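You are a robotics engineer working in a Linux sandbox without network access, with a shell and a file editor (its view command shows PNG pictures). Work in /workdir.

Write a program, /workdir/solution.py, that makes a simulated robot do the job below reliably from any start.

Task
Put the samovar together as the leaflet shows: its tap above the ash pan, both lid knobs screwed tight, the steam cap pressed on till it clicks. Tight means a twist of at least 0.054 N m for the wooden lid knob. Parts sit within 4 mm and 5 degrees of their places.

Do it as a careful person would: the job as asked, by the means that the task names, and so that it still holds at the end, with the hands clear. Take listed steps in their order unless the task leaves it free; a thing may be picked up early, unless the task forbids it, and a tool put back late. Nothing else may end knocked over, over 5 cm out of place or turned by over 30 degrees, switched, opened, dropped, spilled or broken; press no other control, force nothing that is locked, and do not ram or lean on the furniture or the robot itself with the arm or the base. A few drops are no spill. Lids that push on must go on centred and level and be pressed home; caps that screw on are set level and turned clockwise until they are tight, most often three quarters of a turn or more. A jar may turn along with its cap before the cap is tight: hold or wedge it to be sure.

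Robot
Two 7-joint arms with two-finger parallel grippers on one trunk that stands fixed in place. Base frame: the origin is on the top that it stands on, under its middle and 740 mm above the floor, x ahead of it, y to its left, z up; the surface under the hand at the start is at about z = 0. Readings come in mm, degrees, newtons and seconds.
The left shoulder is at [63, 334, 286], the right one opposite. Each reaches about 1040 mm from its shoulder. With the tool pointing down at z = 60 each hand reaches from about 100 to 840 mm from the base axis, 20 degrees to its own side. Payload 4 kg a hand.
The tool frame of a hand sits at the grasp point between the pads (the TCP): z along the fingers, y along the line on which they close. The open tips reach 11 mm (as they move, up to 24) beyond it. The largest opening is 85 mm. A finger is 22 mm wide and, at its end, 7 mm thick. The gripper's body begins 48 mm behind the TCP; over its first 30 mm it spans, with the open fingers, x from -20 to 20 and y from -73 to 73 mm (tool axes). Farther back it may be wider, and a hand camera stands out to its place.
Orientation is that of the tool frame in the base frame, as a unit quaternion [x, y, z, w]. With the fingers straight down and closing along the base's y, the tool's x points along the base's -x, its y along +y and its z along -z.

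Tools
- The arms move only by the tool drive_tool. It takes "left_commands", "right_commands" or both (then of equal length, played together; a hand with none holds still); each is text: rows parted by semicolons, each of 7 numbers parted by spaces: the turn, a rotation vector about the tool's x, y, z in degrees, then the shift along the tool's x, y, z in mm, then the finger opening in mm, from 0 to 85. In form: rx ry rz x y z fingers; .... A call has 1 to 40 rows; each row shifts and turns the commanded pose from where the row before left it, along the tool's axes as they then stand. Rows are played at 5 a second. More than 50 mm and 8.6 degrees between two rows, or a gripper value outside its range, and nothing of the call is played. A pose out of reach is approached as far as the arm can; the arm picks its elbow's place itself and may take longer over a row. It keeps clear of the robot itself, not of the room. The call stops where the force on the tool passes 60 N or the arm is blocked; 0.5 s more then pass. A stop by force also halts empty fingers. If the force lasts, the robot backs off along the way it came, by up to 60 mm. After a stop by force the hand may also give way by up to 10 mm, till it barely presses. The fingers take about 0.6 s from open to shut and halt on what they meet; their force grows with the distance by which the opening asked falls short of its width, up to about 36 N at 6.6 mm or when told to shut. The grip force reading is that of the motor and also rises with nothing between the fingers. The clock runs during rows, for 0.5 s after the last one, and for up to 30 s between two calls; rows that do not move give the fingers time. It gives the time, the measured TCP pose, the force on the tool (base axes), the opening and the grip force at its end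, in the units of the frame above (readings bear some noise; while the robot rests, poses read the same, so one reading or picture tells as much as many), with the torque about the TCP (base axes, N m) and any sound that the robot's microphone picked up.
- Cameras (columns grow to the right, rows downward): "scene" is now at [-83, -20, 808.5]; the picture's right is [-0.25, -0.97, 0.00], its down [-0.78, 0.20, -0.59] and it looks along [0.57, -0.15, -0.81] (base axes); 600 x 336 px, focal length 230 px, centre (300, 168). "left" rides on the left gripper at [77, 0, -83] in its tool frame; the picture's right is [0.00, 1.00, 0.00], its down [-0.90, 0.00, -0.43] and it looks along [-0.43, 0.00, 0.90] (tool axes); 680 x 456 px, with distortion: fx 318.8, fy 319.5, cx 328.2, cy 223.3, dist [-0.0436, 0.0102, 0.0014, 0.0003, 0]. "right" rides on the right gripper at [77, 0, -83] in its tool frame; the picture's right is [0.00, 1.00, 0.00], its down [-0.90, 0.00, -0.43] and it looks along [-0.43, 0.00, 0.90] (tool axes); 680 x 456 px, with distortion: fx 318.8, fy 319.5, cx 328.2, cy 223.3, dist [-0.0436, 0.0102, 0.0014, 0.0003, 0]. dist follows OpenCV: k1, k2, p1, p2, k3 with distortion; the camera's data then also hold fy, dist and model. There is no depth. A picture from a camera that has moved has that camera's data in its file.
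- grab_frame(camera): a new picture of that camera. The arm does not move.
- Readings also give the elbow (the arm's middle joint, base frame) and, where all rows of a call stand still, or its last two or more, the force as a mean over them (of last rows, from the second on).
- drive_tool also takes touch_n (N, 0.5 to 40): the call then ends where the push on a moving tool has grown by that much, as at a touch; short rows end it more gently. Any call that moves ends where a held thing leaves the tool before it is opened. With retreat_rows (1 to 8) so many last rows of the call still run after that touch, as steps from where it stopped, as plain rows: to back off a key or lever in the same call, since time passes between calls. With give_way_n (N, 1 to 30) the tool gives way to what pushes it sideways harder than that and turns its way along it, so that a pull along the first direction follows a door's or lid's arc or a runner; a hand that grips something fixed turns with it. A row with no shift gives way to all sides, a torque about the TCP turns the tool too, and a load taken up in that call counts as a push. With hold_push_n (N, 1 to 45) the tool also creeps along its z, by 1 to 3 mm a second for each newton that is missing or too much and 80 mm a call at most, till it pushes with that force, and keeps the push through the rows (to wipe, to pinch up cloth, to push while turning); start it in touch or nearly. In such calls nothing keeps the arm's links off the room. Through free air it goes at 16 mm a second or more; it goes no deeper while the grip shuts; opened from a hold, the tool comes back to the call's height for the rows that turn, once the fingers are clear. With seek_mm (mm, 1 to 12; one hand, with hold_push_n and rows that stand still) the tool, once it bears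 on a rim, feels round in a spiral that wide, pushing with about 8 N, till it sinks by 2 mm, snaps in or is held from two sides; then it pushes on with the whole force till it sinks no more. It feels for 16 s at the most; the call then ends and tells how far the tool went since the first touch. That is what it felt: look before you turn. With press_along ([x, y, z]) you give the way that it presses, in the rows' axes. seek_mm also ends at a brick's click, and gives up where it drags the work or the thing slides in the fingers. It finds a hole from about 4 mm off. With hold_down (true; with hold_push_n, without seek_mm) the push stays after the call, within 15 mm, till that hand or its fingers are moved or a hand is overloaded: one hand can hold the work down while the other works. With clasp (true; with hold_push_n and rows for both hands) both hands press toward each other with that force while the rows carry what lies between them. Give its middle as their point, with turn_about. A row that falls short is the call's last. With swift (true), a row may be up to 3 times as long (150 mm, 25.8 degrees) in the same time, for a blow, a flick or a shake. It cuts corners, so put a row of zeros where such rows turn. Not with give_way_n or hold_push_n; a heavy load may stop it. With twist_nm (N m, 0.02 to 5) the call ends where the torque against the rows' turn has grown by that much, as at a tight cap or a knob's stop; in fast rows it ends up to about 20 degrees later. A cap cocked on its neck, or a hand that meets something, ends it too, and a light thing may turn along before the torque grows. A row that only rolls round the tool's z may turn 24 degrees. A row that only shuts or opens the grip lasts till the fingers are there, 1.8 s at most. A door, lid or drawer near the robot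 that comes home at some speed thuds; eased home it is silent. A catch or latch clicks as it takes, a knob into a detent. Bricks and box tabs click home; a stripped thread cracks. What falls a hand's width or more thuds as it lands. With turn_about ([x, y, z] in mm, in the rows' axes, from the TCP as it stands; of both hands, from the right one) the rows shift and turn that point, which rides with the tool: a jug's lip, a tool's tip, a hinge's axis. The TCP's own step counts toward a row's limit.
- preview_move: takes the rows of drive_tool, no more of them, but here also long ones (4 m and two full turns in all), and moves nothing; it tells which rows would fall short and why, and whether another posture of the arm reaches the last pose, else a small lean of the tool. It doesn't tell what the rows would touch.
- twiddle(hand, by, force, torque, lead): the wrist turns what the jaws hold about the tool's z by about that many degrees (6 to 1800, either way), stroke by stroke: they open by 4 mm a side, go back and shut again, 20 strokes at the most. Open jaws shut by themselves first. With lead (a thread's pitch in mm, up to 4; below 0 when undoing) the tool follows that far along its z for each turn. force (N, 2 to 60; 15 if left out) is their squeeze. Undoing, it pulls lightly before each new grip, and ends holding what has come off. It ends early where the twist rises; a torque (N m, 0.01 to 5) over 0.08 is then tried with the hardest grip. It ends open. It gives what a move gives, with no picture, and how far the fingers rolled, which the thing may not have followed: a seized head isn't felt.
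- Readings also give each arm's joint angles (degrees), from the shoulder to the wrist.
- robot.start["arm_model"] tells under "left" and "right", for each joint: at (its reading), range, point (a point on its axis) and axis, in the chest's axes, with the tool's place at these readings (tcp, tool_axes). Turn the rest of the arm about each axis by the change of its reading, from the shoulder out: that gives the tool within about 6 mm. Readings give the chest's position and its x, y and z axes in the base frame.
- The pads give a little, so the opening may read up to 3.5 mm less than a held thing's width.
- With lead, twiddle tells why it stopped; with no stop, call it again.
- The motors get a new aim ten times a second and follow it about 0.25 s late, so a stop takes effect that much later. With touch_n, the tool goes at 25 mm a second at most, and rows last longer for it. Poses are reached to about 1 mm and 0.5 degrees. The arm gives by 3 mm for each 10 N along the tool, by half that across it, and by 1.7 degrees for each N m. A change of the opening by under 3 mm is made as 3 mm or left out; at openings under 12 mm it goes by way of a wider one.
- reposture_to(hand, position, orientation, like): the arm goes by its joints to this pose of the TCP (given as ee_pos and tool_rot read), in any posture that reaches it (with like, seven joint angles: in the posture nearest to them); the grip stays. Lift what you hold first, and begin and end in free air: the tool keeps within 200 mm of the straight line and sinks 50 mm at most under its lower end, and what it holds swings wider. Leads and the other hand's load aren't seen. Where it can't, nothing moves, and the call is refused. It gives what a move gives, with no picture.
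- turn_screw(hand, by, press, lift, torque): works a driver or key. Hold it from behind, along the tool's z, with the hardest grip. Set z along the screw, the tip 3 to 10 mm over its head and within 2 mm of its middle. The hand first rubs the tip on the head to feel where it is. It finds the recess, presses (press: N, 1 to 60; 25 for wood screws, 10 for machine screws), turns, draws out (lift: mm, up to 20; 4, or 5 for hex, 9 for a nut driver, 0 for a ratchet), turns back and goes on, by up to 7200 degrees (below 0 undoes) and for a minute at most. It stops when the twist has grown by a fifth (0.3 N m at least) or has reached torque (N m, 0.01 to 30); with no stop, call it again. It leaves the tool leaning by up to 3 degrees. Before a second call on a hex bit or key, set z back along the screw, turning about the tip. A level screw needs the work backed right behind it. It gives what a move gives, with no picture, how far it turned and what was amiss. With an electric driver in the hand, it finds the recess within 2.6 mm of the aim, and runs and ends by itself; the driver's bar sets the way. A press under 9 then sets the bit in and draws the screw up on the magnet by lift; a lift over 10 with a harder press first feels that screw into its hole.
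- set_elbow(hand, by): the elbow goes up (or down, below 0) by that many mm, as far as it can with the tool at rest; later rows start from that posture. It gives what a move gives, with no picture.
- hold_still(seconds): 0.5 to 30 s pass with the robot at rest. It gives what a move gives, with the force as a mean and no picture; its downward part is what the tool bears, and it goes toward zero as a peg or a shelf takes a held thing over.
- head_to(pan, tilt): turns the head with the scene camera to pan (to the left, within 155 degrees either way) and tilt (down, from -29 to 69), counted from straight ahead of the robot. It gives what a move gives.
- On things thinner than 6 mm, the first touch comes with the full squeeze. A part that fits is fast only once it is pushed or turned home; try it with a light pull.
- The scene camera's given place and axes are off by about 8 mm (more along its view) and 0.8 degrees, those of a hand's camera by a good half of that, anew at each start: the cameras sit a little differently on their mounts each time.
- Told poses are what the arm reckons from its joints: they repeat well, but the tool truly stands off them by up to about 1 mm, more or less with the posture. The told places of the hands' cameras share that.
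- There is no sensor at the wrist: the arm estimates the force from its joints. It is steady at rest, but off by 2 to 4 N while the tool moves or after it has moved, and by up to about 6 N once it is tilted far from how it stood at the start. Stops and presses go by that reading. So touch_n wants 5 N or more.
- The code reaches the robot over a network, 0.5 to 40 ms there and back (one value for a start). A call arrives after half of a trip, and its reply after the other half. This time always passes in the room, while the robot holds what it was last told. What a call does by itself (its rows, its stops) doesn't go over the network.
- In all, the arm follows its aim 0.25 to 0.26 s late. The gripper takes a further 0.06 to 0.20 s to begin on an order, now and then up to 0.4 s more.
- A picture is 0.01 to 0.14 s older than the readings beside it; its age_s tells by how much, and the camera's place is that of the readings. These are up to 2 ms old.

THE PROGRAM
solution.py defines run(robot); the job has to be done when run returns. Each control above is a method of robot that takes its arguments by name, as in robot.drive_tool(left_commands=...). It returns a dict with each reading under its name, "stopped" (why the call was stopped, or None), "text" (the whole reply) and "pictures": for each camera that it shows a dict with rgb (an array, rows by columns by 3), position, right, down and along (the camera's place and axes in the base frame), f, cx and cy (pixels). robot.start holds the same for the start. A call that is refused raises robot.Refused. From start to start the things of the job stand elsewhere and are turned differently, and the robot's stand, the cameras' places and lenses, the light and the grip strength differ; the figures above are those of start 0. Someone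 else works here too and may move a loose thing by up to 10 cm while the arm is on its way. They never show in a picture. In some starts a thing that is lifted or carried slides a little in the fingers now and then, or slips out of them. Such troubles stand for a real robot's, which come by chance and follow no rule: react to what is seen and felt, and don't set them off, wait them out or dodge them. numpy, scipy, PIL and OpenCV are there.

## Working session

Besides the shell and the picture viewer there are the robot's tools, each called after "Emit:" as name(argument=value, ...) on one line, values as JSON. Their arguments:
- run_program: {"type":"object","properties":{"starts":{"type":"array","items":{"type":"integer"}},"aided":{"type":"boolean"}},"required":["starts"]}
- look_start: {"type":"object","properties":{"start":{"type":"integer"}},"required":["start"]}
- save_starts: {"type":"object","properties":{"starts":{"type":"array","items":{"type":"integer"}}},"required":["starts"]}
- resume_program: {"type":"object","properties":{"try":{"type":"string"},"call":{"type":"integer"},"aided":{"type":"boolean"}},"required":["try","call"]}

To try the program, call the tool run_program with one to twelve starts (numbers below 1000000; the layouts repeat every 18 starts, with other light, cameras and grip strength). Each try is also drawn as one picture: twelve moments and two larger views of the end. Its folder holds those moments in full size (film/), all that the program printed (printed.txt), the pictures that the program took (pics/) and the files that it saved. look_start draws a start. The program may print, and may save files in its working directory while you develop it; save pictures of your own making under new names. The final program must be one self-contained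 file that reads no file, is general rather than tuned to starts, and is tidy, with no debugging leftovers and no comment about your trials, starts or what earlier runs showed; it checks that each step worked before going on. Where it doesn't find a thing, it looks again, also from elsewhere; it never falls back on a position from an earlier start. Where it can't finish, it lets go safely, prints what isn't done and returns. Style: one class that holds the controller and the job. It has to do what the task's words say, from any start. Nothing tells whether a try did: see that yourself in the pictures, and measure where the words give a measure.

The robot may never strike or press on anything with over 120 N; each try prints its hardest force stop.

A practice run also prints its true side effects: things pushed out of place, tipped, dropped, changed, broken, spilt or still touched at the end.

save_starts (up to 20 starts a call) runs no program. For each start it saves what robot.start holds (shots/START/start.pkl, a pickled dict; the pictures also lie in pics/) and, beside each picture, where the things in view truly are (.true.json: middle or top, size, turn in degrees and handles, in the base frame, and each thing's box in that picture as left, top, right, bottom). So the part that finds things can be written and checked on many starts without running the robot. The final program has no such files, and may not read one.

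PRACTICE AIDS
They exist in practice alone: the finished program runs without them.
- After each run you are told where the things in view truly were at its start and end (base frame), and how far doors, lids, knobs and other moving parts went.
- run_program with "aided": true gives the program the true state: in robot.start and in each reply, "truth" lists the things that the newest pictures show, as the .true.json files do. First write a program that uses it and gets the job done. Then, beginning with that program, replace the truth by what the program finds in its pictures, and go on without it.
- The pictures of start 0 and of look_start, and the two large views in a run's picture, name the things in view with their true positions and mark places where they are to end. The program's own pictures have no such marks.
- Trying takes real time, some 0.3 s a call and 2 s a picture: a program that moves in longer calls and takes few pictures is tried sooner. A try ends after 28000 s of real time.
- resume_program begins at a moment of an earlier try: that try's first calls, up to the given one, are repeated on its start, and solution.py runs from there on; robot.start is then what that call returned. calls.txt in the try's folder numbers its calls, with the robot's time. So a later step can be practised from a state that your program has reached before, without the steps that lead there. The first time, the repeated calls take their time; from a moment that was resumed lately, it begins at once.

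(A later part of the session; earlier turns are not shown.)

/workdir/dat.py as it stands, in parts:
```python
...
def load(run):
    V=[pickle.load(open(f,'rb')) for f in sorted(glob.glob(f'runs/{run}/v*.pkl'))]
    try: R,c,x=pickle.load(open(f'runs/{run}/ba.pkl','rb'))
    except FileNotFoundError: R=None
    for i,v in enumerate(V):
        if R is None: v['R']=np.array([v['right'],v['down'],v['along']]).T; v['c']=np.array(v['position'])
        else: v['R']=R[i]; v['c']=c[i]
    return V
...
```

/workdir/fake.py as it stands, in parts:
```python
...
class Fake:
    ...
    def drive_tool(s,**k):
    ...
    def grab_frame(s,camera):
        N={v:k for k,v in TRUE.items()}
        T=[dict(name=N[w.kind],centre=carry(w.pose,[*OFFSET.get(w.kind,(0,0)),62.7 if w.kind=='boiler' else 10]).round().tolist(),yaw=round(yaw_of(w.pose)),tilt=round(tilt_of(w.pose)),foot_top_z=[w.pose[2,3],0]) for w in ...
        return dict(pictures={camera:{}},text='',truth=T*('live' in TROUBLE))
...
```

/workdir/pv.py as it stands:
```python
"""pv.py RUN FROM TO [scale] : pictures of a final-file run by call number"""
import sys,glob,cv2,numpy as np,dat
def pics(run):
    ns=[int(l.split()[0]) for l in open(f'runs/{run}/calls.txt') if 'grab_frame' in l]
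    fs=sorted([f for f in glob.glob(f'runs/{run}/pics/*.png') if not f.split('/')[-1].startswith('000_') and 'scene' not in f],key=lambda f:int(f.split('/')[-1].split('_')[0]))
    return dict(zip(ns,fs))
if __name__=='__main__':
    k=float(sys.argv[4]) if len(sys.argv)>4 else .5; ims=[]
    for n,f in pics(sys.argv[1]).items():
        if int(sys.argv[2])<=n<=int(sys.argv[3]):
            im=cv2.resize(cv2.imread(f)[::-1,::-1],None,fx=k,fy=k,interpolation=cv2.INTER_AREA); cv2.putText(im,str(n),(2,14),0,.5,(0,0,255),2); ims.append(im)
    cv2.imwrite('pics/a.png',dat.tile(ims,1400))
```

View /workdir/pics/a.png

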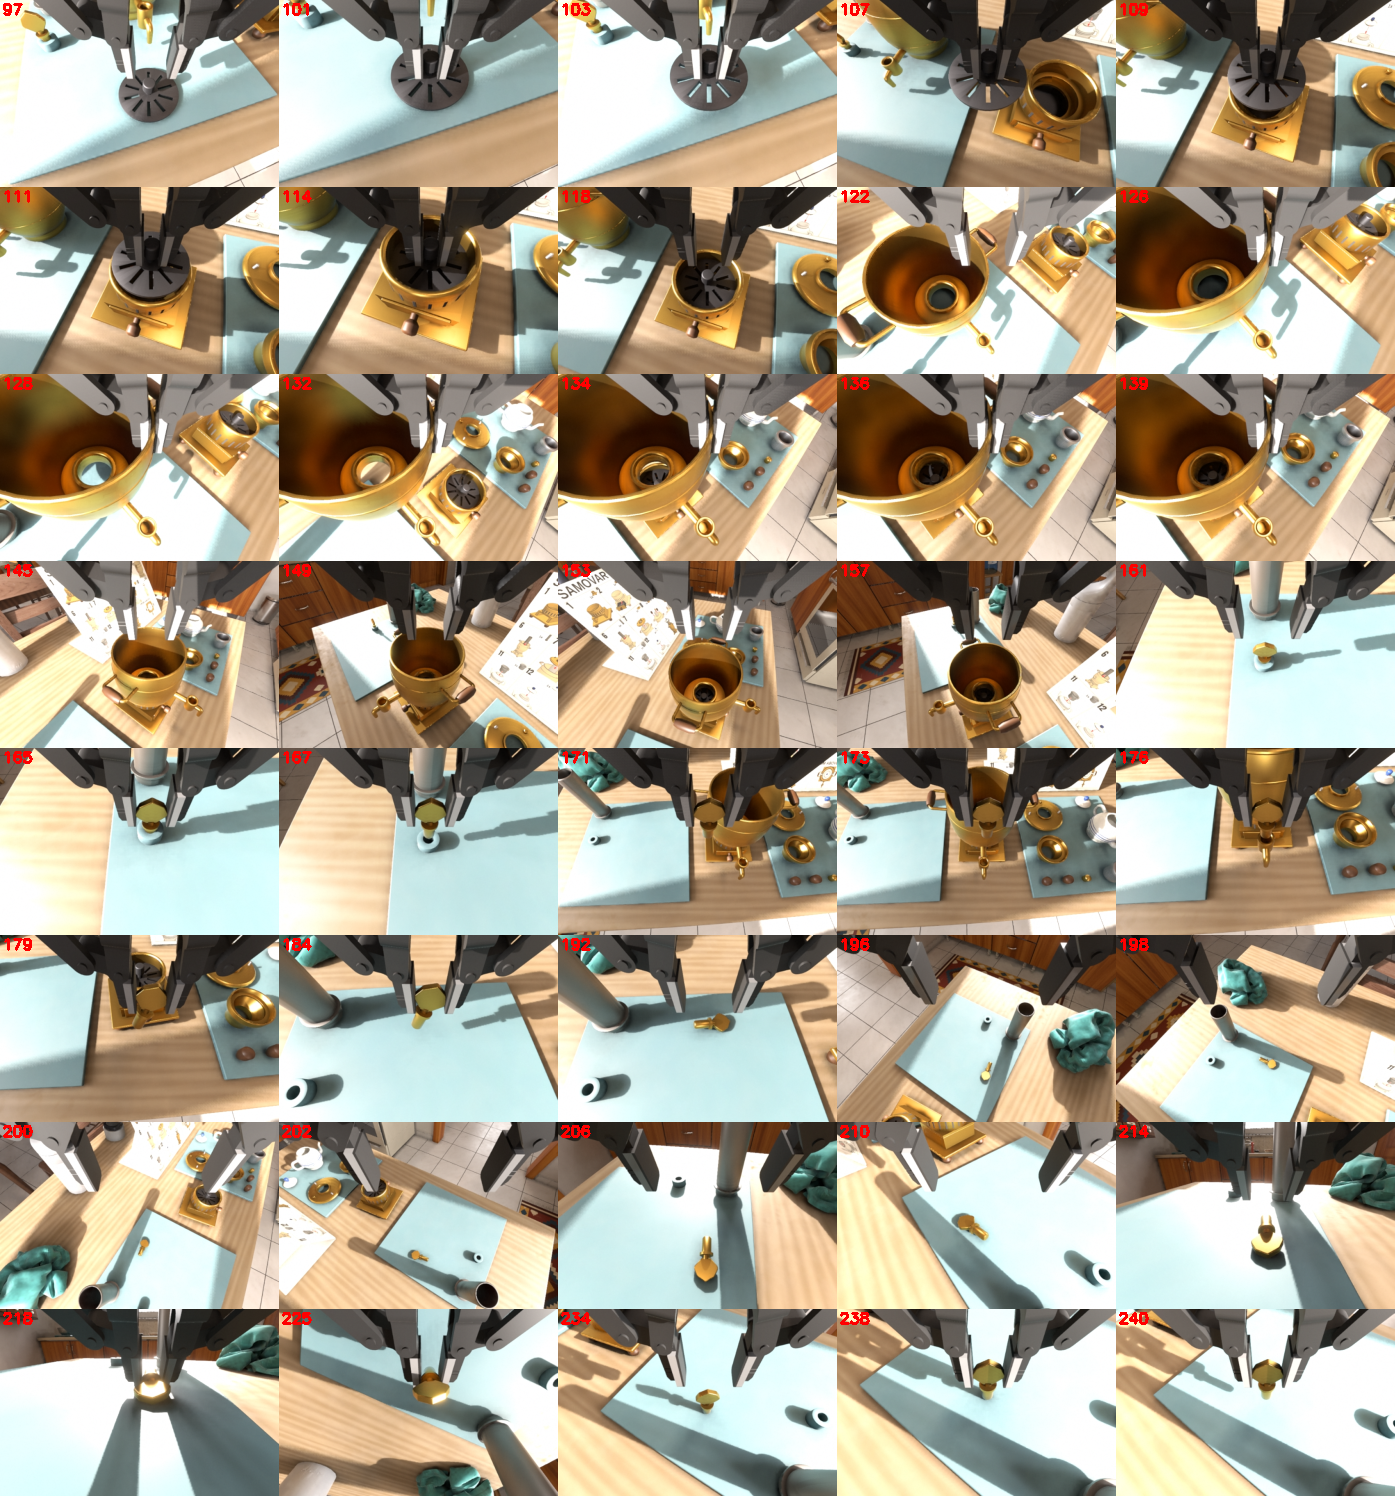

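```bash
cd /workdir && python - <<'EOF'
import pv,cv2,numpy as np,json
P=pv.pics('051_start371')
ims=[]
for n in (165,167,173,176):
    im=cv2.imread(P[n])[::-1,::-1]; ims.append(cv2.resize(im[60:360,240:460],None,fx=1.6,fy=1.6,interpolation=cv2.INTER_CUBIC))
    print(n,P[n],json.load(open(P[n].replace('.png','.json'))))
a=np.hstack(ims)
ims=[cv2.resize(cv2.imread(P[n])[::-1,::-1][130:456,170:510],(352,338)) for n in (145,149,153,157)]
cv2.imwrite('pics/a.png',np.vstack([a,np.hstack(ims)]))
print(179,json.load(open(P[179].replace('.png','.json'))))
EOF
cat stub.py stub2.py
```

```text
165 runs/051_start371/pics/191_right.png {'position': [566.1, -572.3, 147.0], 'right': [-0.0319, -0.9995, -0.0022], 'down': [-0.9029, 0.0278, 0.429], 'along': [-0.4287, 0.0157, -0.9033], 'f': 318.8, 'cx': 328.2, 'cy': 223.3, 'fy': 319.5, 'dist': [-0.0436, 0.0102, 0.0014, 0.0003, 0], 'model': 'radial', 'age_s': 0.015}
167 runs/051_start371/pics/193_right.png {'position': [566.3, -572.3, 171.7], 'right': [-0.032, -0.9994, -0.0021], 'down': [-0.9032, 0.028, 0.4284], 'along': [-0.4282, 0.0155, -0.9036], 'f': 318.8, 'cx': 328.2, 'cy': 223.3, 'fy': 319.5, 'dist': [-0.0436, 0.0102, 0.0014, 0.0003, 0], 'model': 'radial', 'age_s': 0.031}
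173 runs/051_start371/pics/199_right.png {'position': [686.0, -193.8, 358.0], 'right': [-0.0701, -0.9975, -0.0045], 'down': [-0.9009, 0.0614, 0.4296], 'along': [-0.4283, 0.0341, -0.903], 'f': 318.8, 'cx': 328.2, 'cy': 223.3, 'fy': 319.5, 'dist': [-0.0436, 0.0102, 0.0014, 0.0003, 0], 'model': 'radial', 'age_s': 0.031}
176 runs/051_start371/pics/203_right.png {'position': [686.1, -196.5, 265.9], 'right': [-0.0788, -0.9969, -0.0041], 'down': [-0.9001, 0.0694, 0.4301], 'along': [-0.4285, 0.0376, -0.9028], 'f': 318.8, 'cx': 328.2, 'cy': 223.3, 'fy': 319.5, 'dist': [-0.0436, 0.0102, 0.0014, 0.0003, 0], 'model': 'radial', 'age_s': 0.022}
179 {'position': [686.0, -195.6, 235.1], 'right': [-0.0783, -0.9969, -0.0009], 'down': [-0.9013, 0.0704, 0.4275], 'along': [-0.4261, 0.0342, -0.904], 'f': 318.8, 'cx': 328.2, 'cy': 223.3, 'fy': 319.5, 'dist': [-0.0436, 0.0102, 0.0014, 0.0003, 0], 'model': 'radial', 'age_s': 0.038}
def run(robot):
    r = robot.grab_frame(camera='scene')
    print([(t['name'][-6:], t['centre'], t['yaw'], t['tilt']) for t in r['truth'] if t['name'] in ('samovar foot', 'samovar boiler')])
def run(robot):
    s = robot.start
    print({k: s[k] for k in s if k.startswith('right_') and k[6:] in ('ee_pos', 'tool_rot', 'joint angles', 'elbow', 'ft_force')}, s['stopped'], s['text'][-300:])
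    r = robot.grab_frame(camera='scene')
    print([(t['name'][-6:], t['centre'], t['yaw'], t['tilt']) for t in r['truth'] if t['name'] in ('samovar foot', 'samovar boiler', 'teapot crown', 'porcelain teapot')])
```

View /workdir/pics/a.png

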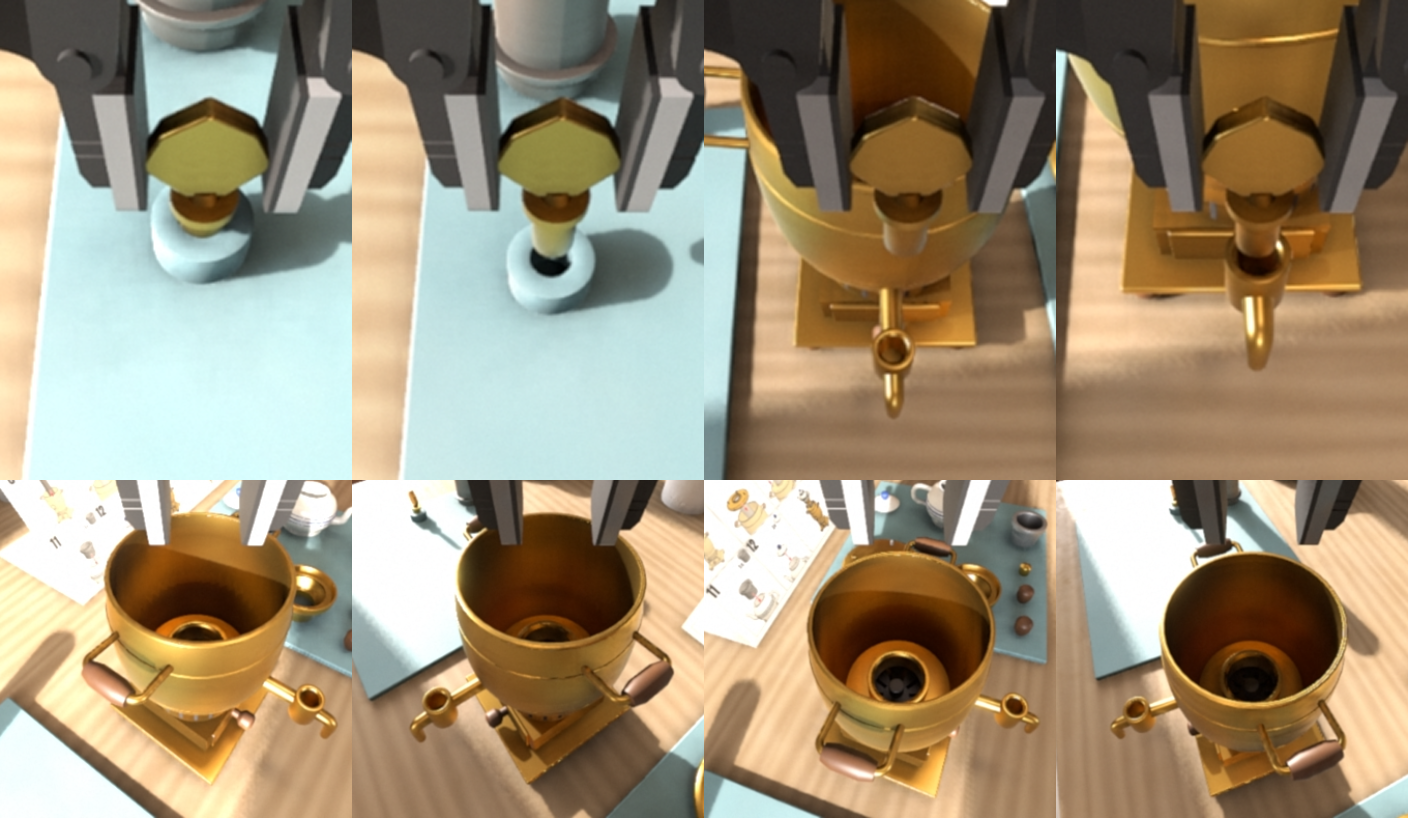

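```bash
cd /workdir && grep -h " in tap plug" runs/04*/lines.txt runs/05*/lines.txt | sed 's/.*in tap plug//' | cut -c1-60 | paste - - | head -40; grep -h -B1 " in tap plug" runs/049*/lines.txt | grep load | cut -c1-150
cat > stub3.py <<'EOF'
import numpy as np
def run(robot):
    def show(tag, r):
        t = robot.grab_frame(camera='right')['truth']
        print(tag, r['right_ee_pos'], r['right_ft_force'], r['stopped'], [(x['name'][-6:], x['centre'], x['yaw'], x['tilt']) for x in t if x['name'] in ('samovar foot', 'samovar boiler', 'tap plug')])
    show('start', robot.start)
    for k in range(16):
        r = robot.drive_tool(right_commands='0 0 0 0 0 %.1f 0; 0 0 0 0 0 0 0' % (4.5 if k < 4 else 1.2), touch_n=5)
        show(k, r)
EOF
cp stub3.py solution.py
```

```text
 pecks 1 [-3.2  0.   9.2] F [-0.4, -0.2, 0.2]	 pecks 1 [ 0.6 -0.1 -0.3] F [-0.6, 0.9, 2.6]
 pecks 1 [ 0.4 -0.1 -0.1] F [-1.4, -0.4, 0.8]	 pecks 1 [ 1.4  0.5 -0.9] F [0.9, 1.4, 4.0]
 pecks 1 [ 1.2  0.1 -0.2] F [-2.0, -0.3, 1.8]	 pecks 1 [0.8 0.1 0. ] F [-1.4, 1.0, 2.3]
 pecks 1 [ 0.4 -0.1 -0.3] F [0.5, 0.2, 2.8]	 pecks 1 [ 0.9 -0.4 -0.3] F [-0.2, 0.5, 2.8]
 pecks 1 [ 1.3  0.1 -1.6] F [-0.6, -1.2, 5.8]	 pecks 1 [ 0.  -0.2 -0.2] F [-2.9, -0.4, 4.9]
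 pecks 1 [ 1.1 -0.7 -0. ] F [0.8, -0.2, 1.5]	 pecks 1 [0.7 0.1 0. ] F [0.1, 0.7, 0.4]
 pecks 1 [ 0.5 -0.3  0. ] F [-0.8, 1.4, 2.4]	 pecks 1 [ 1.2  0.3 -1.3] F [0.5, 0.5, 4.3]
 pecks 1 [-0.1  0.1  6.9] F [0.2, -0.6, 3.4]	 pecks 1 [ 1.1  0.2 -0.1] F [-1.3, 0.0, 2.1]
 pecks 1 [ 1.1 -1.  -0.1] F [2.8, -1.0, 3.6]	 pecks 1 [ 1.3 -0.1 -1.1] F [1.3, 0.7, 2.3]
 pecks 1 [ 1.  -0.4 -0.8] F [-2.4, 0.7, 1.8]	 pecks 1 [ 1.4 -0.2 -1.9] F [0.7, 0.6, 4.8]
 pecks 1 [ 0.4  0.2 -0.3] F [-1.8, -1.9, 4.0]	 pecks 1 [ 0.6 -0.6 -0.2] F [0.1, 0.4, 2.5]
 pecks 1 [ 0.4  0.7 -0.1] F [0.3, -0.8, 2.9]	 pecks 1 [ 1.1 -0.1 -1.3] F [0.2, 0.6, 4.3]
158  load tap plug 0.57/0.56/60 w27.6 [0.1 0.1 0.2] [0.1 1.3 0. ]  err [ 1.  -1.1  0.4] 0.5 t1  lag [-0.9 -0.1 -2.9]
166  load tap plug 0.57/0.56/54 w28.1 [ 0.1  0.  -0.1] [-0.1  1.   0.1]  err [ 1.3 -0.2 -0.2] -0.7 t0 stop lag [ 0.1 -0.2  0. ]
160  load tap plug 0.47/0.59/58 w28.1 [-0.   0.1 -0.2] [-0.   0.7 -0. ]  err [ 0.9 -1.4 -0. ] -0.8 t1 stop lag [-0.8  0.9 -0. ]
160  load tap plug 0.54/0.52/54 w27.5 [0.  0.1 0. ] [-0.   0.7  0.1]  err [ 0.7 -0.9  0. ] 1.0 t0 stop lag [-0.3  0.3  0. ]
160  load tap plug 0.57/0.59/56 w27.7 [ 0.   0.  -0.3] [0.2 1.1 0.1]  err [ 0.8 -0.5  0. ] 0.0 t1 stop lag [-0.1  0.3 -0. ]
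160  load tap plug 0.68/0.61/60 w27.7 [ 0.  -0.2  0.2] [0.3 0.5 0.1]  err [ 1.1 -0.8  0.7] 0.5 t0  lag [0. 0. 0.]
236  load tap plug 0.52/0.50/66 w27.6 [ 0.   0.  -0.1] [ 0.1  1.  -0. ]  err [ 0.3  0.5 -0.1] -0.3 t4 stop lag [-0.3  0.1  0. ]
159  load tap plug 0.69/0.61/52 w28.1 [-0.  -0.  -0.2] [-0.   0.3  0.1]  err [ 1.1  0.6 -0.1] -0.0 t0 stop lag [-0.8 -0.3 -0. ]
170  load tap plug 0.55/0.57/62 w28.1 [ 0.1 -0.   0.2] [-0.   1.1 -0. ]  err [ 0.7 -0.  -0.1] 0.1 t0 stop lag [-1.6  0.5 -0. ]
160  load tap plug 0.57/0.55/61 w27.6 [ 0.1 -0.1 -0.3] [ 0.2  0.6 -0. ]  err [ 2.1 -0.5 -0.1] 0.5 t1  lag [0. 0. 0.]
159  load tap plug 0.57/0.62/60 w27.6 [ 0.  -0.  -0.1] [0.1 0.8 0.1]  err [ 0.8 -0.6  0.2] -0.2 t1 stop lag [-0.6  0.3 -0. ]
316  load tap plug 0.64/0.64/62 w27.7 [0.2 0.  0.4] [ 0.5  1.8 -0. ]  err [0.5 0.6 0.1] 0.0 t1  lag [-0.8  0.4 -2.6]
```

Emit:
resume_program(try="051_start371", call=176, aided=true)

```text
start 371: the program ran to its end; ended at 313 s after 33 calls; force stops 0; side effects: hw sam key is still touched; picture: runs/052_start371/film.png
truly, at the start (base frame, mm): samovar foot middle [516.0, -187.0, 42.0], turned 87.0 degrees; fire grate middle [613.0, -456.0, 22.0], turned 89.0 degrees; samovar boiler middle [453.0, -430.0, 71.0], turned 89.0 degrees; flue pipe middle [392.0, -566.0, 83.0], turned 89.0 degrees; boiler lid middle [435.0, 15.0, 19.0], turned 90.0 degrees; teapot crown middle [565.0, -10.0, 29.0], turned 90.0 degrees; porcelain teapot middle [510.0, 170.0, 41.0], turned 180.0 degrees; tea strainer middle [635.0, 150.0, 29.0], turned 90.0 degrees; teapot lid middle [389.0, 170.0, 23.0], turned 90.0 degrees; ash pan middle [613.0, -351.0, 21.0], turned 89.0 degrees; tap plug middle [489.0, -570.0, 35.0],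 turned 89.0 degrees; wooden lid knob middle [640.0, -35.0, 21.0], turned 90.0 degrees; wooden lid knob middle [640.0, 20.0, 21.0], turned 90.0 degrees; steam cap middle [640.0, 75.0, 17.0], turned 90.0 degrees; boiler board middle [505.0, -455.0, 11.0], turned 89.0 degrees; samovar leaflet middle [227.0, 57.0, 133.0], turned 89.0 degrees
truly, at the end (base frame, mm): samovar foot middle [515.0, -187.0, 42.0], turned 86.0 degrees; fire grate middle [515.0, -187.0, 76.0], turned 123.0 degrees; samovar boiler middle [545.0, -188.0, 135.0], turned 88.0 degrees; boiler lid middle [435.0, 15.0, 19.0], turned 90.0 degrees; teapot crown middle [565.0, -10.0, 29.0], turned 90.0 degrees; porcelain teapot middle [510.0, 170.0, 41.0], turned 180.0 degrees; tea strainer middle [635.0, 150.0, 29.0], turned 90.0 degrees; teapot lid middle [389.0, 170.0, 23.0], turned 90.0 degrees; ash pan middle [534.0, -188.0, 33.0], turned 86.0 degrees; tap plug middle [611.0, -190.0, 126.0], turned 87.0 degrees; wooden lid knob middle [640.0, -35.0, 21.0], turned 90.0 degrees; wooden lid knob middle [640.0, 20.0, 21.0], turned 90.0 degrees; steam cap middle [640.0, 75.0, 17.0], turned 90.0 degrees; boiler board middle [505.0, -455.0, 11.0], turned 89.0 degrees; teapot board middle [515.0, 90.0, 4.0], turned 90.0 degrees
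7.0, 42.0], 86.0, 0), ('boiler', [543.0, -187.0, 135.0], 88.0, 0), ('p plug', [610.0, -190.0, 140.0], 87.0, 0)]
3 [610.1, -190.0, 164.4] [-0.2, -2.7, -0.6] None [('r foot', [515.0, -187.0, 42.0], 86.0, 0), ('boiler', [543.0, -187.0, 135.0], 88.0, 0), ('p plug', [610.0, -190.0, 136.0], 87.0, 0)]
4 [610.0, -189.9, 162.7] [-0.1, -2.3, -0.7] None [('r foot', [515.0, -187.0, 42.0], 86.0, 0), ('boiler', [543.0, -187.0, 135.0], 88.0, 0), ('p plug', [610.0, -190.0, 135.0], 87.0, 0)]
5 [610.1, -190.1, 161.5] [0.5, -1.8, -0.8] None [('r foot', [515.0, -187.0, 42.0], 86.0, 0), ('boiler', [543.0, -187.0, 135.0], 88.0, 0), ('p plug', [610.0, -190.0, 134.0], 87.0, 0)]
6 [610.0, -190.3, 160.3] [0.2, -0.9, -1.2] None [('r foot', [515.0, -187.0, 42.0], 86.0, 0), ('boiler', [543.0, -187.0, 135.0], 88.0, 0), ('p plug', [610.0, -190.0, 132.0], 87.0, 0)]
7 [610.0, -190.1, 159.0] [-0.3, -2.1, -0.2] None [('r foot', [515.0, -187.0, 42.0], 86.0, 0), ('boiler', [543.0, -187.0, 135.0], 88.0, 0), ('p plug', [610.0, -190.0, 131.0], 87.0, 0)]
8 [609.9, -190.2, 157.7] [-0.9, -2.3, -0.3] None [('r foot', [515.0, -187.0, 42.0], 86.0, 0), ('boiler', [543.0, -187.0, 135.0], 88.0, 0), ('p plug', [610.0, -190.0, 130.0], 87.0, 0)]
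9 [609.9, -190.3, 156.4] [-0.9, -2.4, -0.1] None [('r foot', [515.0, -187.0, 42.0], 86.0, 0), ('boiler', [543.0, -187.0, 135.0], 88.0, 0), ('p plug', [610.0, -190.0, 129.0], 87.0, 0)]
10 [610.0, -190.1, 156.0] [-0.3, -2.5, 0.7] None [('r foot', [515.0, -187.0, 42.0], 86.0, 0), ('boiler', [543.0, -187.0, 135.0], 88.0, 0), ('p plug', [610.0, -190.0, 128.0], 87.0, 0)]
11 [610.1, -190.1, 156.0] [-0.5, -2.8, 2.6] None [('r foot', [515.0, -187.0, 42.0], 86.0, 0), ('boiler', [543.0, -187.0, 135.0], 88.0, 0), ('p plug', [610.0, -190.0, 128.0], 87.0, 0)]
12 [610.3, -190.1, 155.6] [-0.6, -2.9, 3.5] None [('r foot', [515.0, -187.0, 42.0], 86.0, 0), ('boiler', [543.0, -187.0, 135.0], 88.0, 0), ('p plug', [610.0, -190.0, 128.0], 87.0, 0)]
13 [611.0, -189.9, 154.7] [-0.1, -1.6, 4.6] None [('r foot', [515.0, -187.0, 42.0], 86.0, 0), ('boiler', [544.0, -188.0, 135.0], 88.0, 1), ('p plug', [611.0, -190.0, 127.0], 87.0, 1)]
14 [611.2, -190.1, 154.3] [0.3, -1.4, 5.1] None [('r foot', [515.0, -187.0, 42.0], 86.0, 0), ('boiler', [544.0, -188.0, 135.0], 88.0, 2), ('p plug', [611.0, -190.0, 126.0], 87.0, 1)]
15 [611.4, -190.3, 153.7] [0.4, -2.4, 5.7] None [('r foot', [515.0, -187.0, 42.0], 86.0, 0), ('boiler', [545.0, -188.0, 135.0], 88.0, 2), ('p plug', [611.0, -190.0, 126.0], 87.0, 0)]
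```

```bash
cd /workdir && cp final_051.py solution.py && awk '$1>=150 && $1<=330 {printf "%s:%s ", $1, substr($4,1,2)}' runs/051_start369/calls.txt; python pv.py 051_start369 195 345 0.41
```

```text
150:dr 151:dr 152:gr 153:dr 154:gr 155:re 156:re 157:dr 158:gr 159:dr 160:gr 161:dr 162:dr 163:gr 164:dr 165:dr 166:gr 167:dr 168:dr 169:dr 170:gr 171:re 172:dr 173:gr 174:dr 175:dr 176:dr 177:gr 178:dr 179:gr 180:re 181:re 182:re 183:dr 184:gr 185:dr 186:gr 187:dr 188:dr 189:gr 190:dr 191:dr 192:gr 193:dr 194:dr 195:dr 196:gr 197:re 198:re 199:dr 200:gr 201:dr 202:dr 203:dr 204:gr 205:dr 206:gr 207:re 208:re 209:dr 210:gr 211:dr 212:dr 213:dr 214:re 215:dr 216:gr 217:dr 218:re 219:dr 220:gr 221:dr 222:re 223:dr 224:gr 225:dr 226:gr 227:dr 228:gr 229:dr 230:gr 231:re 232:dr 233:gr 234:dr 235:gr 236:dr 237:gr 238:dr 239:gr 240:re 241:re 242:dr 243:gr 244:re 245:dr 246:re 247:dr 248:gr 249:re 250:dr 251:re 252:dr 253:gr 254:dr 255:re 256:dr 257:gr 258:dr 259:gr 260:dr 261:gr 262:dr 263:gr 264:dr 265:re 266:dr 267:gr 268:re 269:dr 270:re 271:dr 272:gr 273:re 274:dr 275:re 276:dr 277:gr 278:dr 279:dr 280:dr 281:dr 282:re 283:dr 284:gr 285:dr 286:dr 287:dr 288:gr 289:dr 290:dr 291:dr 292:re 293:dr 294:gr 295:dr 296:gr 297:dr 298:gr 299:dr 300:gr 301:re 302:dr 303:gr 304:dr 305:gr 306:dr 307:gr 308:dr 309:gr 310:re 311:dr 312:gr 313:dr 314:gr 315:dr 316:gr 317:dr 318:gr 319:re 320:dr 321:gr 322:dr 323:gr 324:dr 325:gr 326:dr 327:gr 328:re 329:dr 330:gr 
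```

View /workdir/pics/a.png

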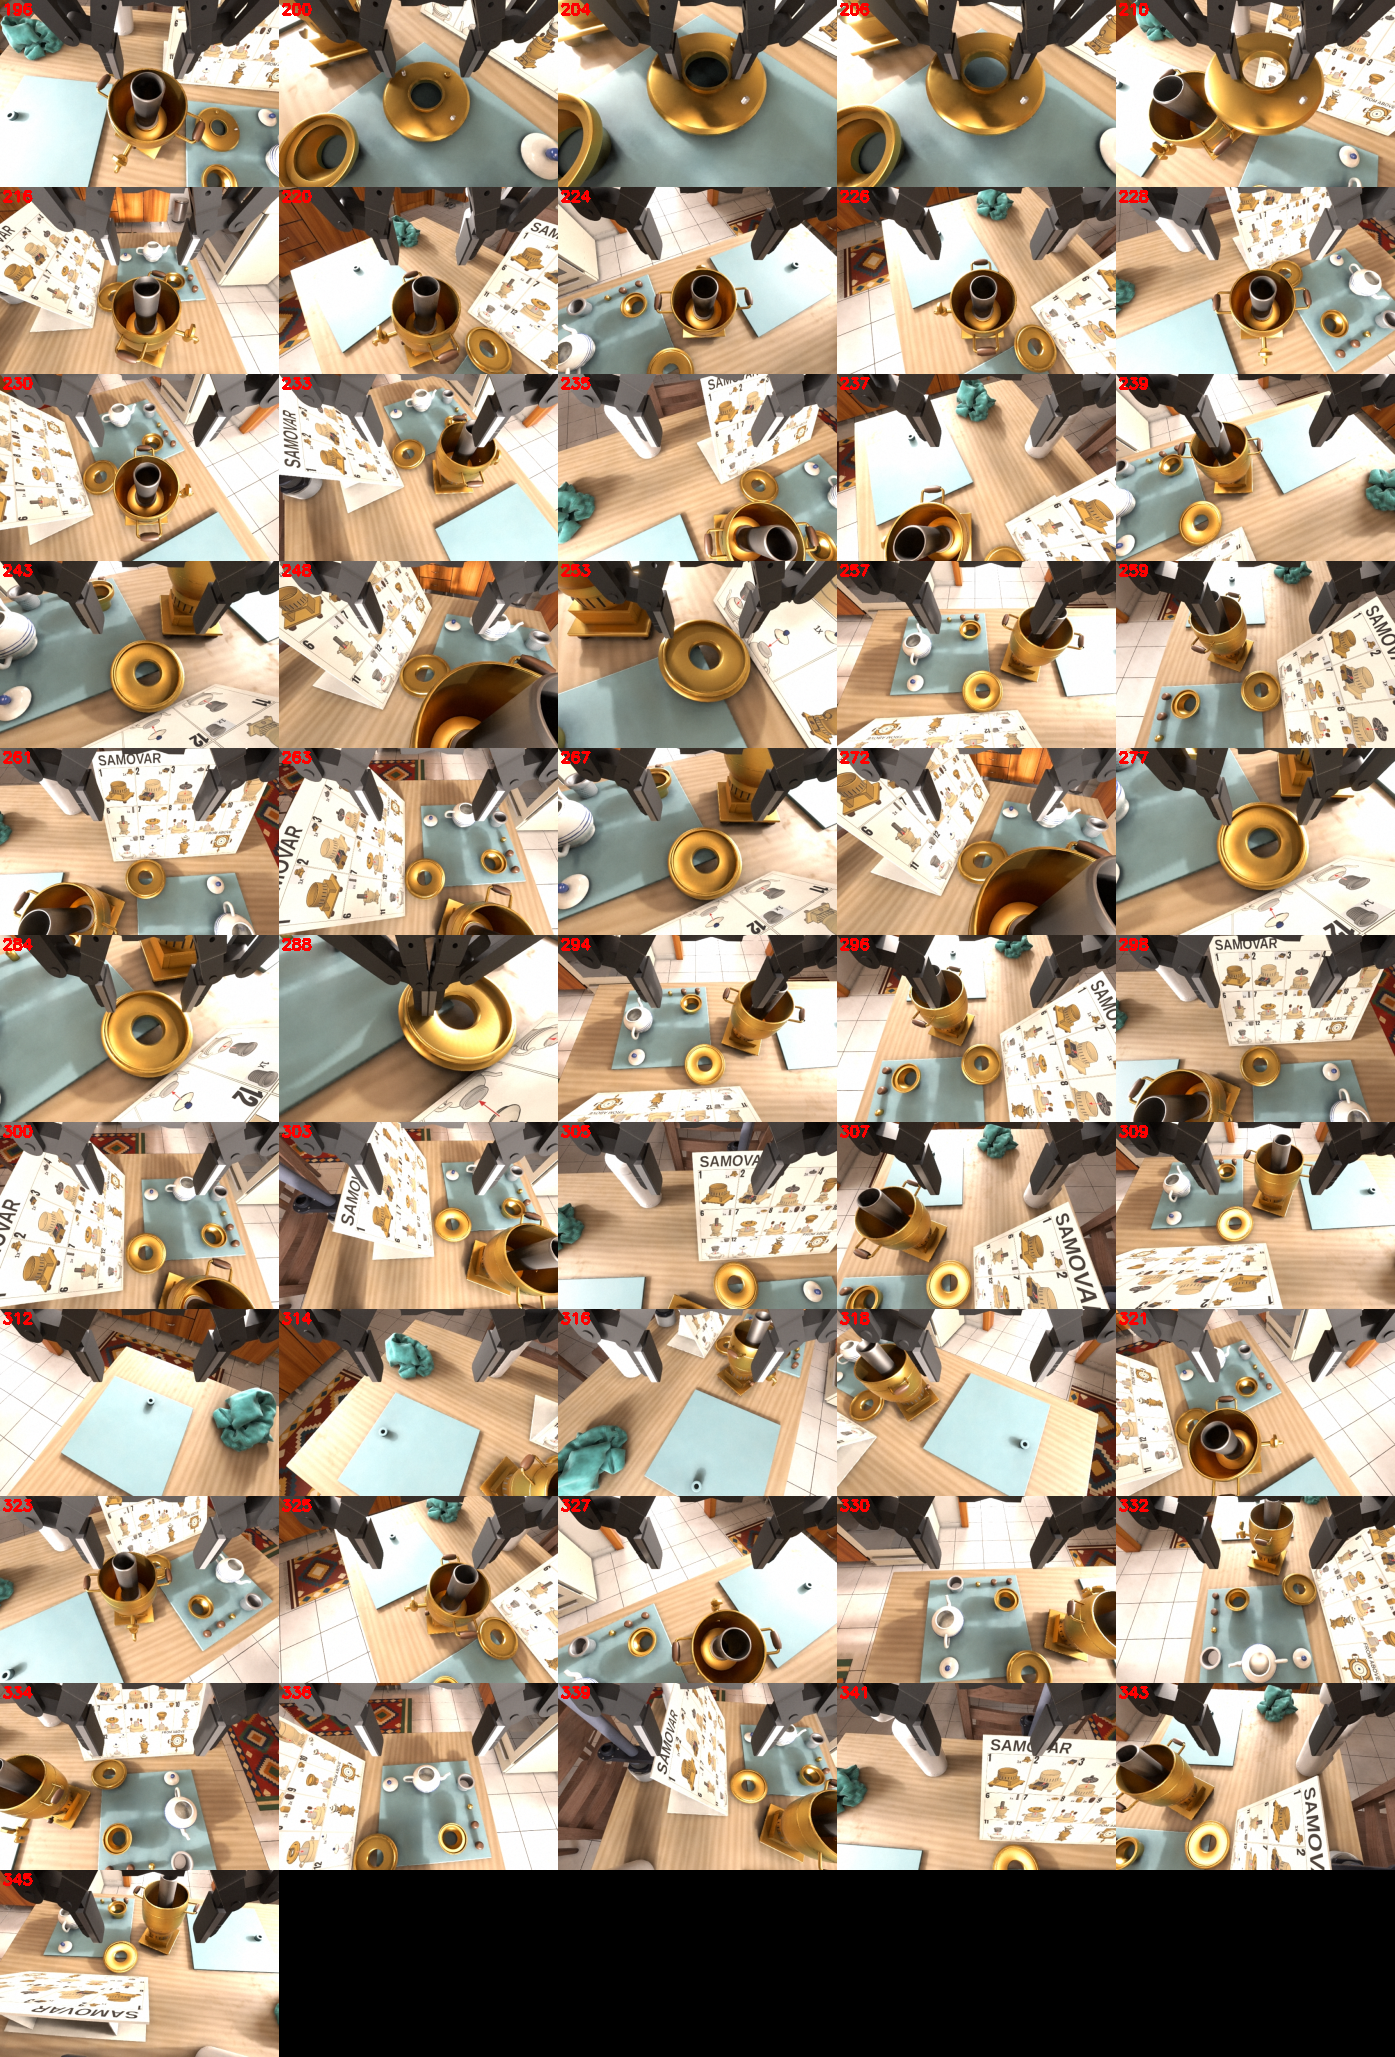

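```bash
cd /workdir && cat off.py | head -60; cat src/c_wsearch.py | sed -n 1,170p
```

```text
"""offline helpers: from off import *"""
import glob,json,pickle,time,re
for f in sorted(glob.glob('src/*.py')): exec(open(f).read())
STATE=''; exec(open('dev.py').read().split('class Spy')[0])
import dat
np.set_printoptions(precision=2,suppress=True,linewidth=200)
def mount_of(c): return frame(c[:3],c[3:])
def load_run(run,only=None):
    shots=pickle.load(open(f'runs/{run}/shots.pkl','rb'))
    files=sorted([f for f in glob.glob(f'runs/{run}/pics/*.png') if not f.split('/')[-1].startswith('000_') and 'scene' not in f],key=lambda f:int(f.split('/')[-1].split('_')[0])); files=files[:len(shots)] if shots[0]['n']<20 else files[-len(shots):]
    V={}
    for s,f in zip(shots,files):
        if only is not None and s['n'] not in only: continue
        p=json.load(open(f[:-4]+'.json')); p['position']=carry(s['tool'],CAMERA); p['rgb']=cv2.imread(f)[...,::-1]
        v=make_view(p,mount_of(s['mount'])); v.hand=s['hand']; v.tool=s['tool']; v.screens=[(hand_body(round(s['w'])),s['tool'])]; v.s=s; v.n=s['n']; V[s['n']]=v
    return V
def truths(*lists):
    out={}
    for l in lists:
        for t in l or []:
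            k=TRUE.get(t['name'])
            if k=='knob': k='knob%d'%min([i for i in range(9) if 'knob%d'%i not in out or np.linalg.norm(out['knob%d'%i][:2,3]-t['centre'][:2])<5])
            if k: out[k]=true_pose(t)
    return out
def kind_of(k): return 'knob' if 'knob' in k else k
def overlay(v,items,focus=None,W=None,margin=12):
    """items: (body,pose) list; focus: index of the item to zoom on"""
    P=[]
    for i,(b,T) in enumerate(items):
        idx,w=shown_edges(v,b,T,[x for j,x in enumerate(items) if j!=i]); P.append((project(v,carry(T,b.rows[idx,:3])),w))
    lo,hi,k=np.zeros(2),v.size-1.,1
    if focus is not None and len(P[focus][0]): lo=P[focus][0].min(0)-margin; hi=P[focus][0].max(0)+margin
    if W: k=W/(hi-lo).max()
    im=cv2.warpAffine(v.rgb[...,::-1].copy(),np.array([[-k,0,hi[0]*k],[0,-k,hi[1]*k]]),tuple(((hi-lo)*k).astype(int).tolist()),flags=cv2.INTER_CUBIC)
    for px,w in P:
        for p,ww in zip((hi-px)*k,w): cv2.circle(im,tuple(np.round(p*8).astype(int).tolist()),7,(255,0,255) if ww==1 else (255,255,0),-1,cv2.LINE_AA,3)
    cv2.putText(im,str(getattr(v,'n','')),(2,12),0,.45,(0,0,255)); return im
def show(ims,name='a',W=1400): cv2.imwrite(f'pics/{name}.png',dat.tile(ims,W))
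STARTS=(0,2,5,6,8,10,11,16,21,23,35,41)
def survey_of(st):
    V=[];ts=[]
    for f in sorted(glob.glob(f'runs/008_start{st}/v*.pkl')):
        p=pickle.load(open(f,'rb')); ts+=p['truth']
        if 'p' in p:
            T=frame(p['p'],Rotation.from_quat(p['q']).as_rotvec(degrees=True)); p['position']=carry(T,CAMERA)
        v=make_view(p); v.hand=p['hand']; v.n=len(V)
        if 'p' in p: v.tool=T; v.screens=[(hand_body(85),T)]
        V.append(v)
    return V,truths(ts)
def asm_at(run,n):
    """an offline assembler as it was at the last shot up to call n"""
    import types
    shots=[s for s in pickle.load(open(f'runs/{run}/shots.pkl','rb')) if s['n']<=n]; s=shots[-1]
    f=[f for f in sorted(glob.glob(f'runs/{run}/state*.pkl')) if int(f[-7:-4])<=n][-1]; d=pickle.load(open(f,'rb'))
    st={}
    for h in HANDS:
        T=s['tool'] if s['hand']==h else pointing_down((300,540*np.sign(SHOULDER[h][1]),380),180)
        st.update({h+'_ee_pos':T[:3,3],h+'_tool_rot':Rotation.from_matrix(T[:3,:3]).as_quat(),h+'_joint angles':list(joint_angles(h,T)[0]),h+'_width':85.})
    a=SamovarAssembler(types.SimpleNamespace(start=st,Refused=KeyError)); a.leaflet=d['leaflet']; a.started=a.front_known=True
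    for h,m in d['mounts'].items(): vars(a.mounts[h]).update(m)


# ---------------------------------------------------------------- searching the table

LEAFLET_HEIGHT = 280
YAWS = {'foot': range(0, 90, 5), 'ash pan': range(0, 360, 10), 'boiler': range(0, 360, 8), 'teapot': range(0, 360, 8),
        'tap plug': range(0, 180, 20)}


@lru_cache(maxsize=None)
def outline_of(kind, rest):
    """Samples of the level edges that a part shows from above, as rows of point and tangent."""
    body, pose = body_of(kind), resting(kind, rest)
    above = make_view(dict(rgb=np.zeros((400, 400, 3), np.uint8), right=(1, 0, 0), down=(0, -1, 0), along=(0, 0, -1),
                           position=(0, 0, 900), f=900, cx=200, cy=200))
    index, weight = shown_edges(above, body, pose)
    rows = placed(body.rows[np.sort(index[weight == 1])], None, pose).rows
    rows = rows[np.abs(rows[:, 5]) < 0.5, :6]
    return rows[np.unique(np.linspace(0, len(rows) - 1, 70).astype(int))]


def free_pixels(view):
    """A mask of the pixels that the robot's hand leaves free."""
    mask = np.full(view.size[::-1], FIXED_POINT, np.uint8)
    for body, pose in view.screens:
        points = carry(pose, body.skin[::3])
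        for pixel in project(view, points[carry(inverse(view.pose), points)[:, 2] > 25]):
            cv2.circle(mask, (int(pixel[0]), int(pixel[1])), 13, 0, -1)
    return mask


def area_under(views):
    """The lowest and highest corner of the part of the table that the views look down on."""
    eyes = np.array([view.pose[:2, 3] for view in views])
    return np.array([eyes.min(0) - 330, eyes.max(0) + 330])


def level_edges(views, area, height):
    """A level plane in 2 mm cells: how well (in per cent) the views show an edge there in each of 8 directions."""
    count = ((area[1] - area[0]) // 2).astype(int)
    sums = np.zeros((3, *count[::-1]), np.float32)
    for view in views:
        below = view.pose[:2, 3] - area[0]
        low, high = (np.clip((below + side * 330) // 2, 0, count).astype(int) for side in (-1, 1))
        if (high - low).min() < 3:
            continue
        lines = [area[0, i] + 2.0 * np.arange(low[i], high[i]) for i in (0, 1)]
        grid = np.stack(np.meshgrid(*lines, [height]), -1)[:, :, 0].astype(np.float32)
        pixels = project(view, grid)
        nearness = np.maximum(1 - ((grid[..., :2] - area[0] - below) ** 2).sum(-1) / 330 ** 2, 0)
        weight = sample(view.free, pixels) * in_picture(view, pixels) * nearness
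        lab = sample(view.lab, pixels)
        dx, dy = cv2.Sobel(lab, -1, 1, 0, scale=1 / 8), cv2.Sobel(lab, -1, 0, 1, scale=1 / 8)
        xx, xy, yy = (np.einsum('ijk,ijk->ij', a, b) for a, b in ((dx, dx), (dx, dy), (dy, dy)))
        sums[:, low[1]:high[1], low[0]:high[0]] += [(yy - xx) * weight / (xx + yy + 30),
                                                    -2 * xy * weight / (xx + yy + 30), weight]
    even, odd = sums[:2] / (sums[2] + 0.6)
    return [(100 * np.maximum(np.cos(angle) * even + np.sin(angle) * odd, -0.3)).astype(np.int8)
            for angle in np.arange(8, dtype=np.float32) * np.pi / 4]


def outline_map(level, kind, floor, rest=STANDS):
    """For each cell, how well the kind's outline matches the levels when it rests there, and at which yaw."""
    outline = outline_of(kind, rest)
    edges = [level(height) for height in np.round((outline[:, 2] + floor) / 4) * 4]
    depth, width = edges[0][0].shape
    best, best_yaw = np.zeros((2, depth, width), np.int16)
    rim = int(np.linalg.norm(outline[:, :2], axis=1).max() / 2) + 1
    for yaw in YAWS.get(kind, [0]) if rest == STANDS else range(0, 360, int(np.clip(100 / rim, 3, 10))):
        rows = carry(upright((0, 0, 0), yaw), outline.reshape(-1, 2, 3))
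        places = np.round(rows[:, 0, :2] / 2).astype(int) + rim
        ways = np.round(np.arctan2(rows[:, 1, 1], rows[:, 1, 0]) * 8 / np.pi).astype(int) % 8
        match = np.zeros((depth, width), np.int16)
        for (x, y), way, edge in zip(places, ways, edges):
            match[rim:-rim, rim:-rim] += edge[way][y:y + depth - 2 * rim, x:x + width - 2 * rim]
        best_yaw[match > best] = yaw
        best = np.maximum(best, match)
    return best / np.float32(100 * len(edges)), best_yaw


def peaks(score, yaw, area, floor, count):
    """Upright poses at the highest peaks of a map."""
    score = score.copy()
    for _ in range(count):
        row, column = np.unravel_index(score.argmax(), score.shape)
        yield upright((*(area[0] + 2 * np.array([column, row])), floor), yaw[row, column]), score[row, column]
        cv2.circle(score, (int(column), int(row)), 9, -1, -1)


def settle(views, kind, rest, spot, others):
    """Fit a part to the views that rests near a spot and on its level."""
    lying = resting(kind, rest)
    for scales in ((3, 2, 1.5), (1.5, 1, 1)):
        found = fit([track(body_of(kind), spot @ lying, ON_ITS_LEVEL, spot)], views, others, scales)
        moved_to = found.pose @ inverse(lying)
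        spot = upright((*moved_to[:2, 3], spot[2, 3]), yaw_of(moved_to))
        found.pose, lying = spot @ lying, inverse(spot) @ facing(views, kind, spot @ lying)
    return found


def is_plain(found):
    """Whether a fit is so good, over so many edges, that no other need be tried."""
    return found.score > 0.52 and found.seen > 600


def middle_of(part):
    """The spot on which a part rests."""
    return (part.pose @ inverse(resting(part.kind, rest_at(part.kind, part.pose))))[:2, 3]


def misses_at(part, pose):
    """How often the part was vainly sought at a place."""
    return sum(np.linalg.norm(pose[:2, 3] - decoy) < 12 for decoy in part.decoys)


def rough_place(views, kind):
    """Where a large round part stands, from views whose camera may be off by a centimetre."""
    total, area, slack = 0, area_under(views), cv2.getStructuringElement(cv2.MORPH_ELLIPSE, (11, 11))
    for view in views:
        score, yaw = outline_map(lru_cache(maxsize=None)(partial(level_edges, [view], area)), kind, BOARD)
        total = total + cv2.GaussianBlur(cv2.dilate(score, slack), (0, 0), 2) ** 3
    return next(peaks(total, yaw, area, BOARD, 1))[0]


def feature_points(views):
    """Points in the room at which printed or patterned marks show in two views."""
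    finder, found = cv2.SIFT_create(1200), []
    for view in views:
        marks, looks = finder.detectAndCompute(view.rgb, view.free)
        if len(marks) > 1:
            lens = np.array([[view.focal[0], 0, view.centre[0]], [0, view.focal[1], view.centre[1]], [0, 0, 1]])
            flat = cv2.undistortPoints(cv2.KeyPoint_convert(marks)[:, None], lens, view.dist)[:, 0]
            found.append((view.pose[:3, 3], unit(np.c_[flat, np.ones(len(flat))] @ view.pose[:3, :3].T), looks))
    points = [np.zeros((0, 3))]
    for (eye, rays, looks), (other_eye, other_rays, other_looks) in combinations(found, 2):
        pairs = np.array([(a.queryIdx, a.trainIdx) for a, b in cv2.BFMatcher().knnMatch(looks, other_looks, 2)
                          if a.distance < 0.75 * b.distance], int).reshape(-1, 2)
        first, second = rays[pairs[:, 0]], other_rays[pairs[:, 1]]
        normal = np.cross(first, second)
        reach = (np.cross(other_eye - eye, second) * normal).sum(1) / np.maximum((normal ** 2).sum(1), 1e-9)
        sound = (np.abs(unit(normal) @ (other_eye - eye)) < 1.5) & (np.linalg.norm(normal, axis=1) > 0.08)
        points.append((eye + reach[:, None] * first)[sound & (reach > 120)])
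    return np.vstack(points)


def leaflet_face(views):
    """Points all over the standing leaflet's face: the steep plane that bears the most marks."""
    points = feature_points(views)
    points = thinned(points[(points[:, 2] > 25) & (points[:, 2] < LEAFLET_HEIGHT)], 6)
    if len(points) < 30:
        return np.zeros((0, 3))
    a, b, c = points[np.random.default_rng(0).integers(len(points), size=(3, 400))]
    normals = unit(np.cross(b - a, c - a))
    near = np.abs(((points - a[:, None]) * normals[:, None]).sum(2)) < 4
    steep = np.linalg.norm(normals[:, :2], axis=1) > 0.6
    points = points[near[(near.sum(1) * steep).argmax()]]
    middle = points.mean(0)
    normal = np.linalg.svd(points - middle, full_matrices=False)[2][2]
    across = unit(np.cross(UP, normal))
    slope = np.cross(normal, across)
    if len(points) < 30 or slope[2] < 0.6:
        return np.zeros((0, 3))
    left, right = np.percentile((points - middle) @ across, [2, 98])
    return np.array([middle + across * side + slope * (height - middle[2]) / slope[2]
                     for side in np.arange(left - 50, right + 60, 10) for height in range(0, LEAFLET_HEIGHT, 10)])
```

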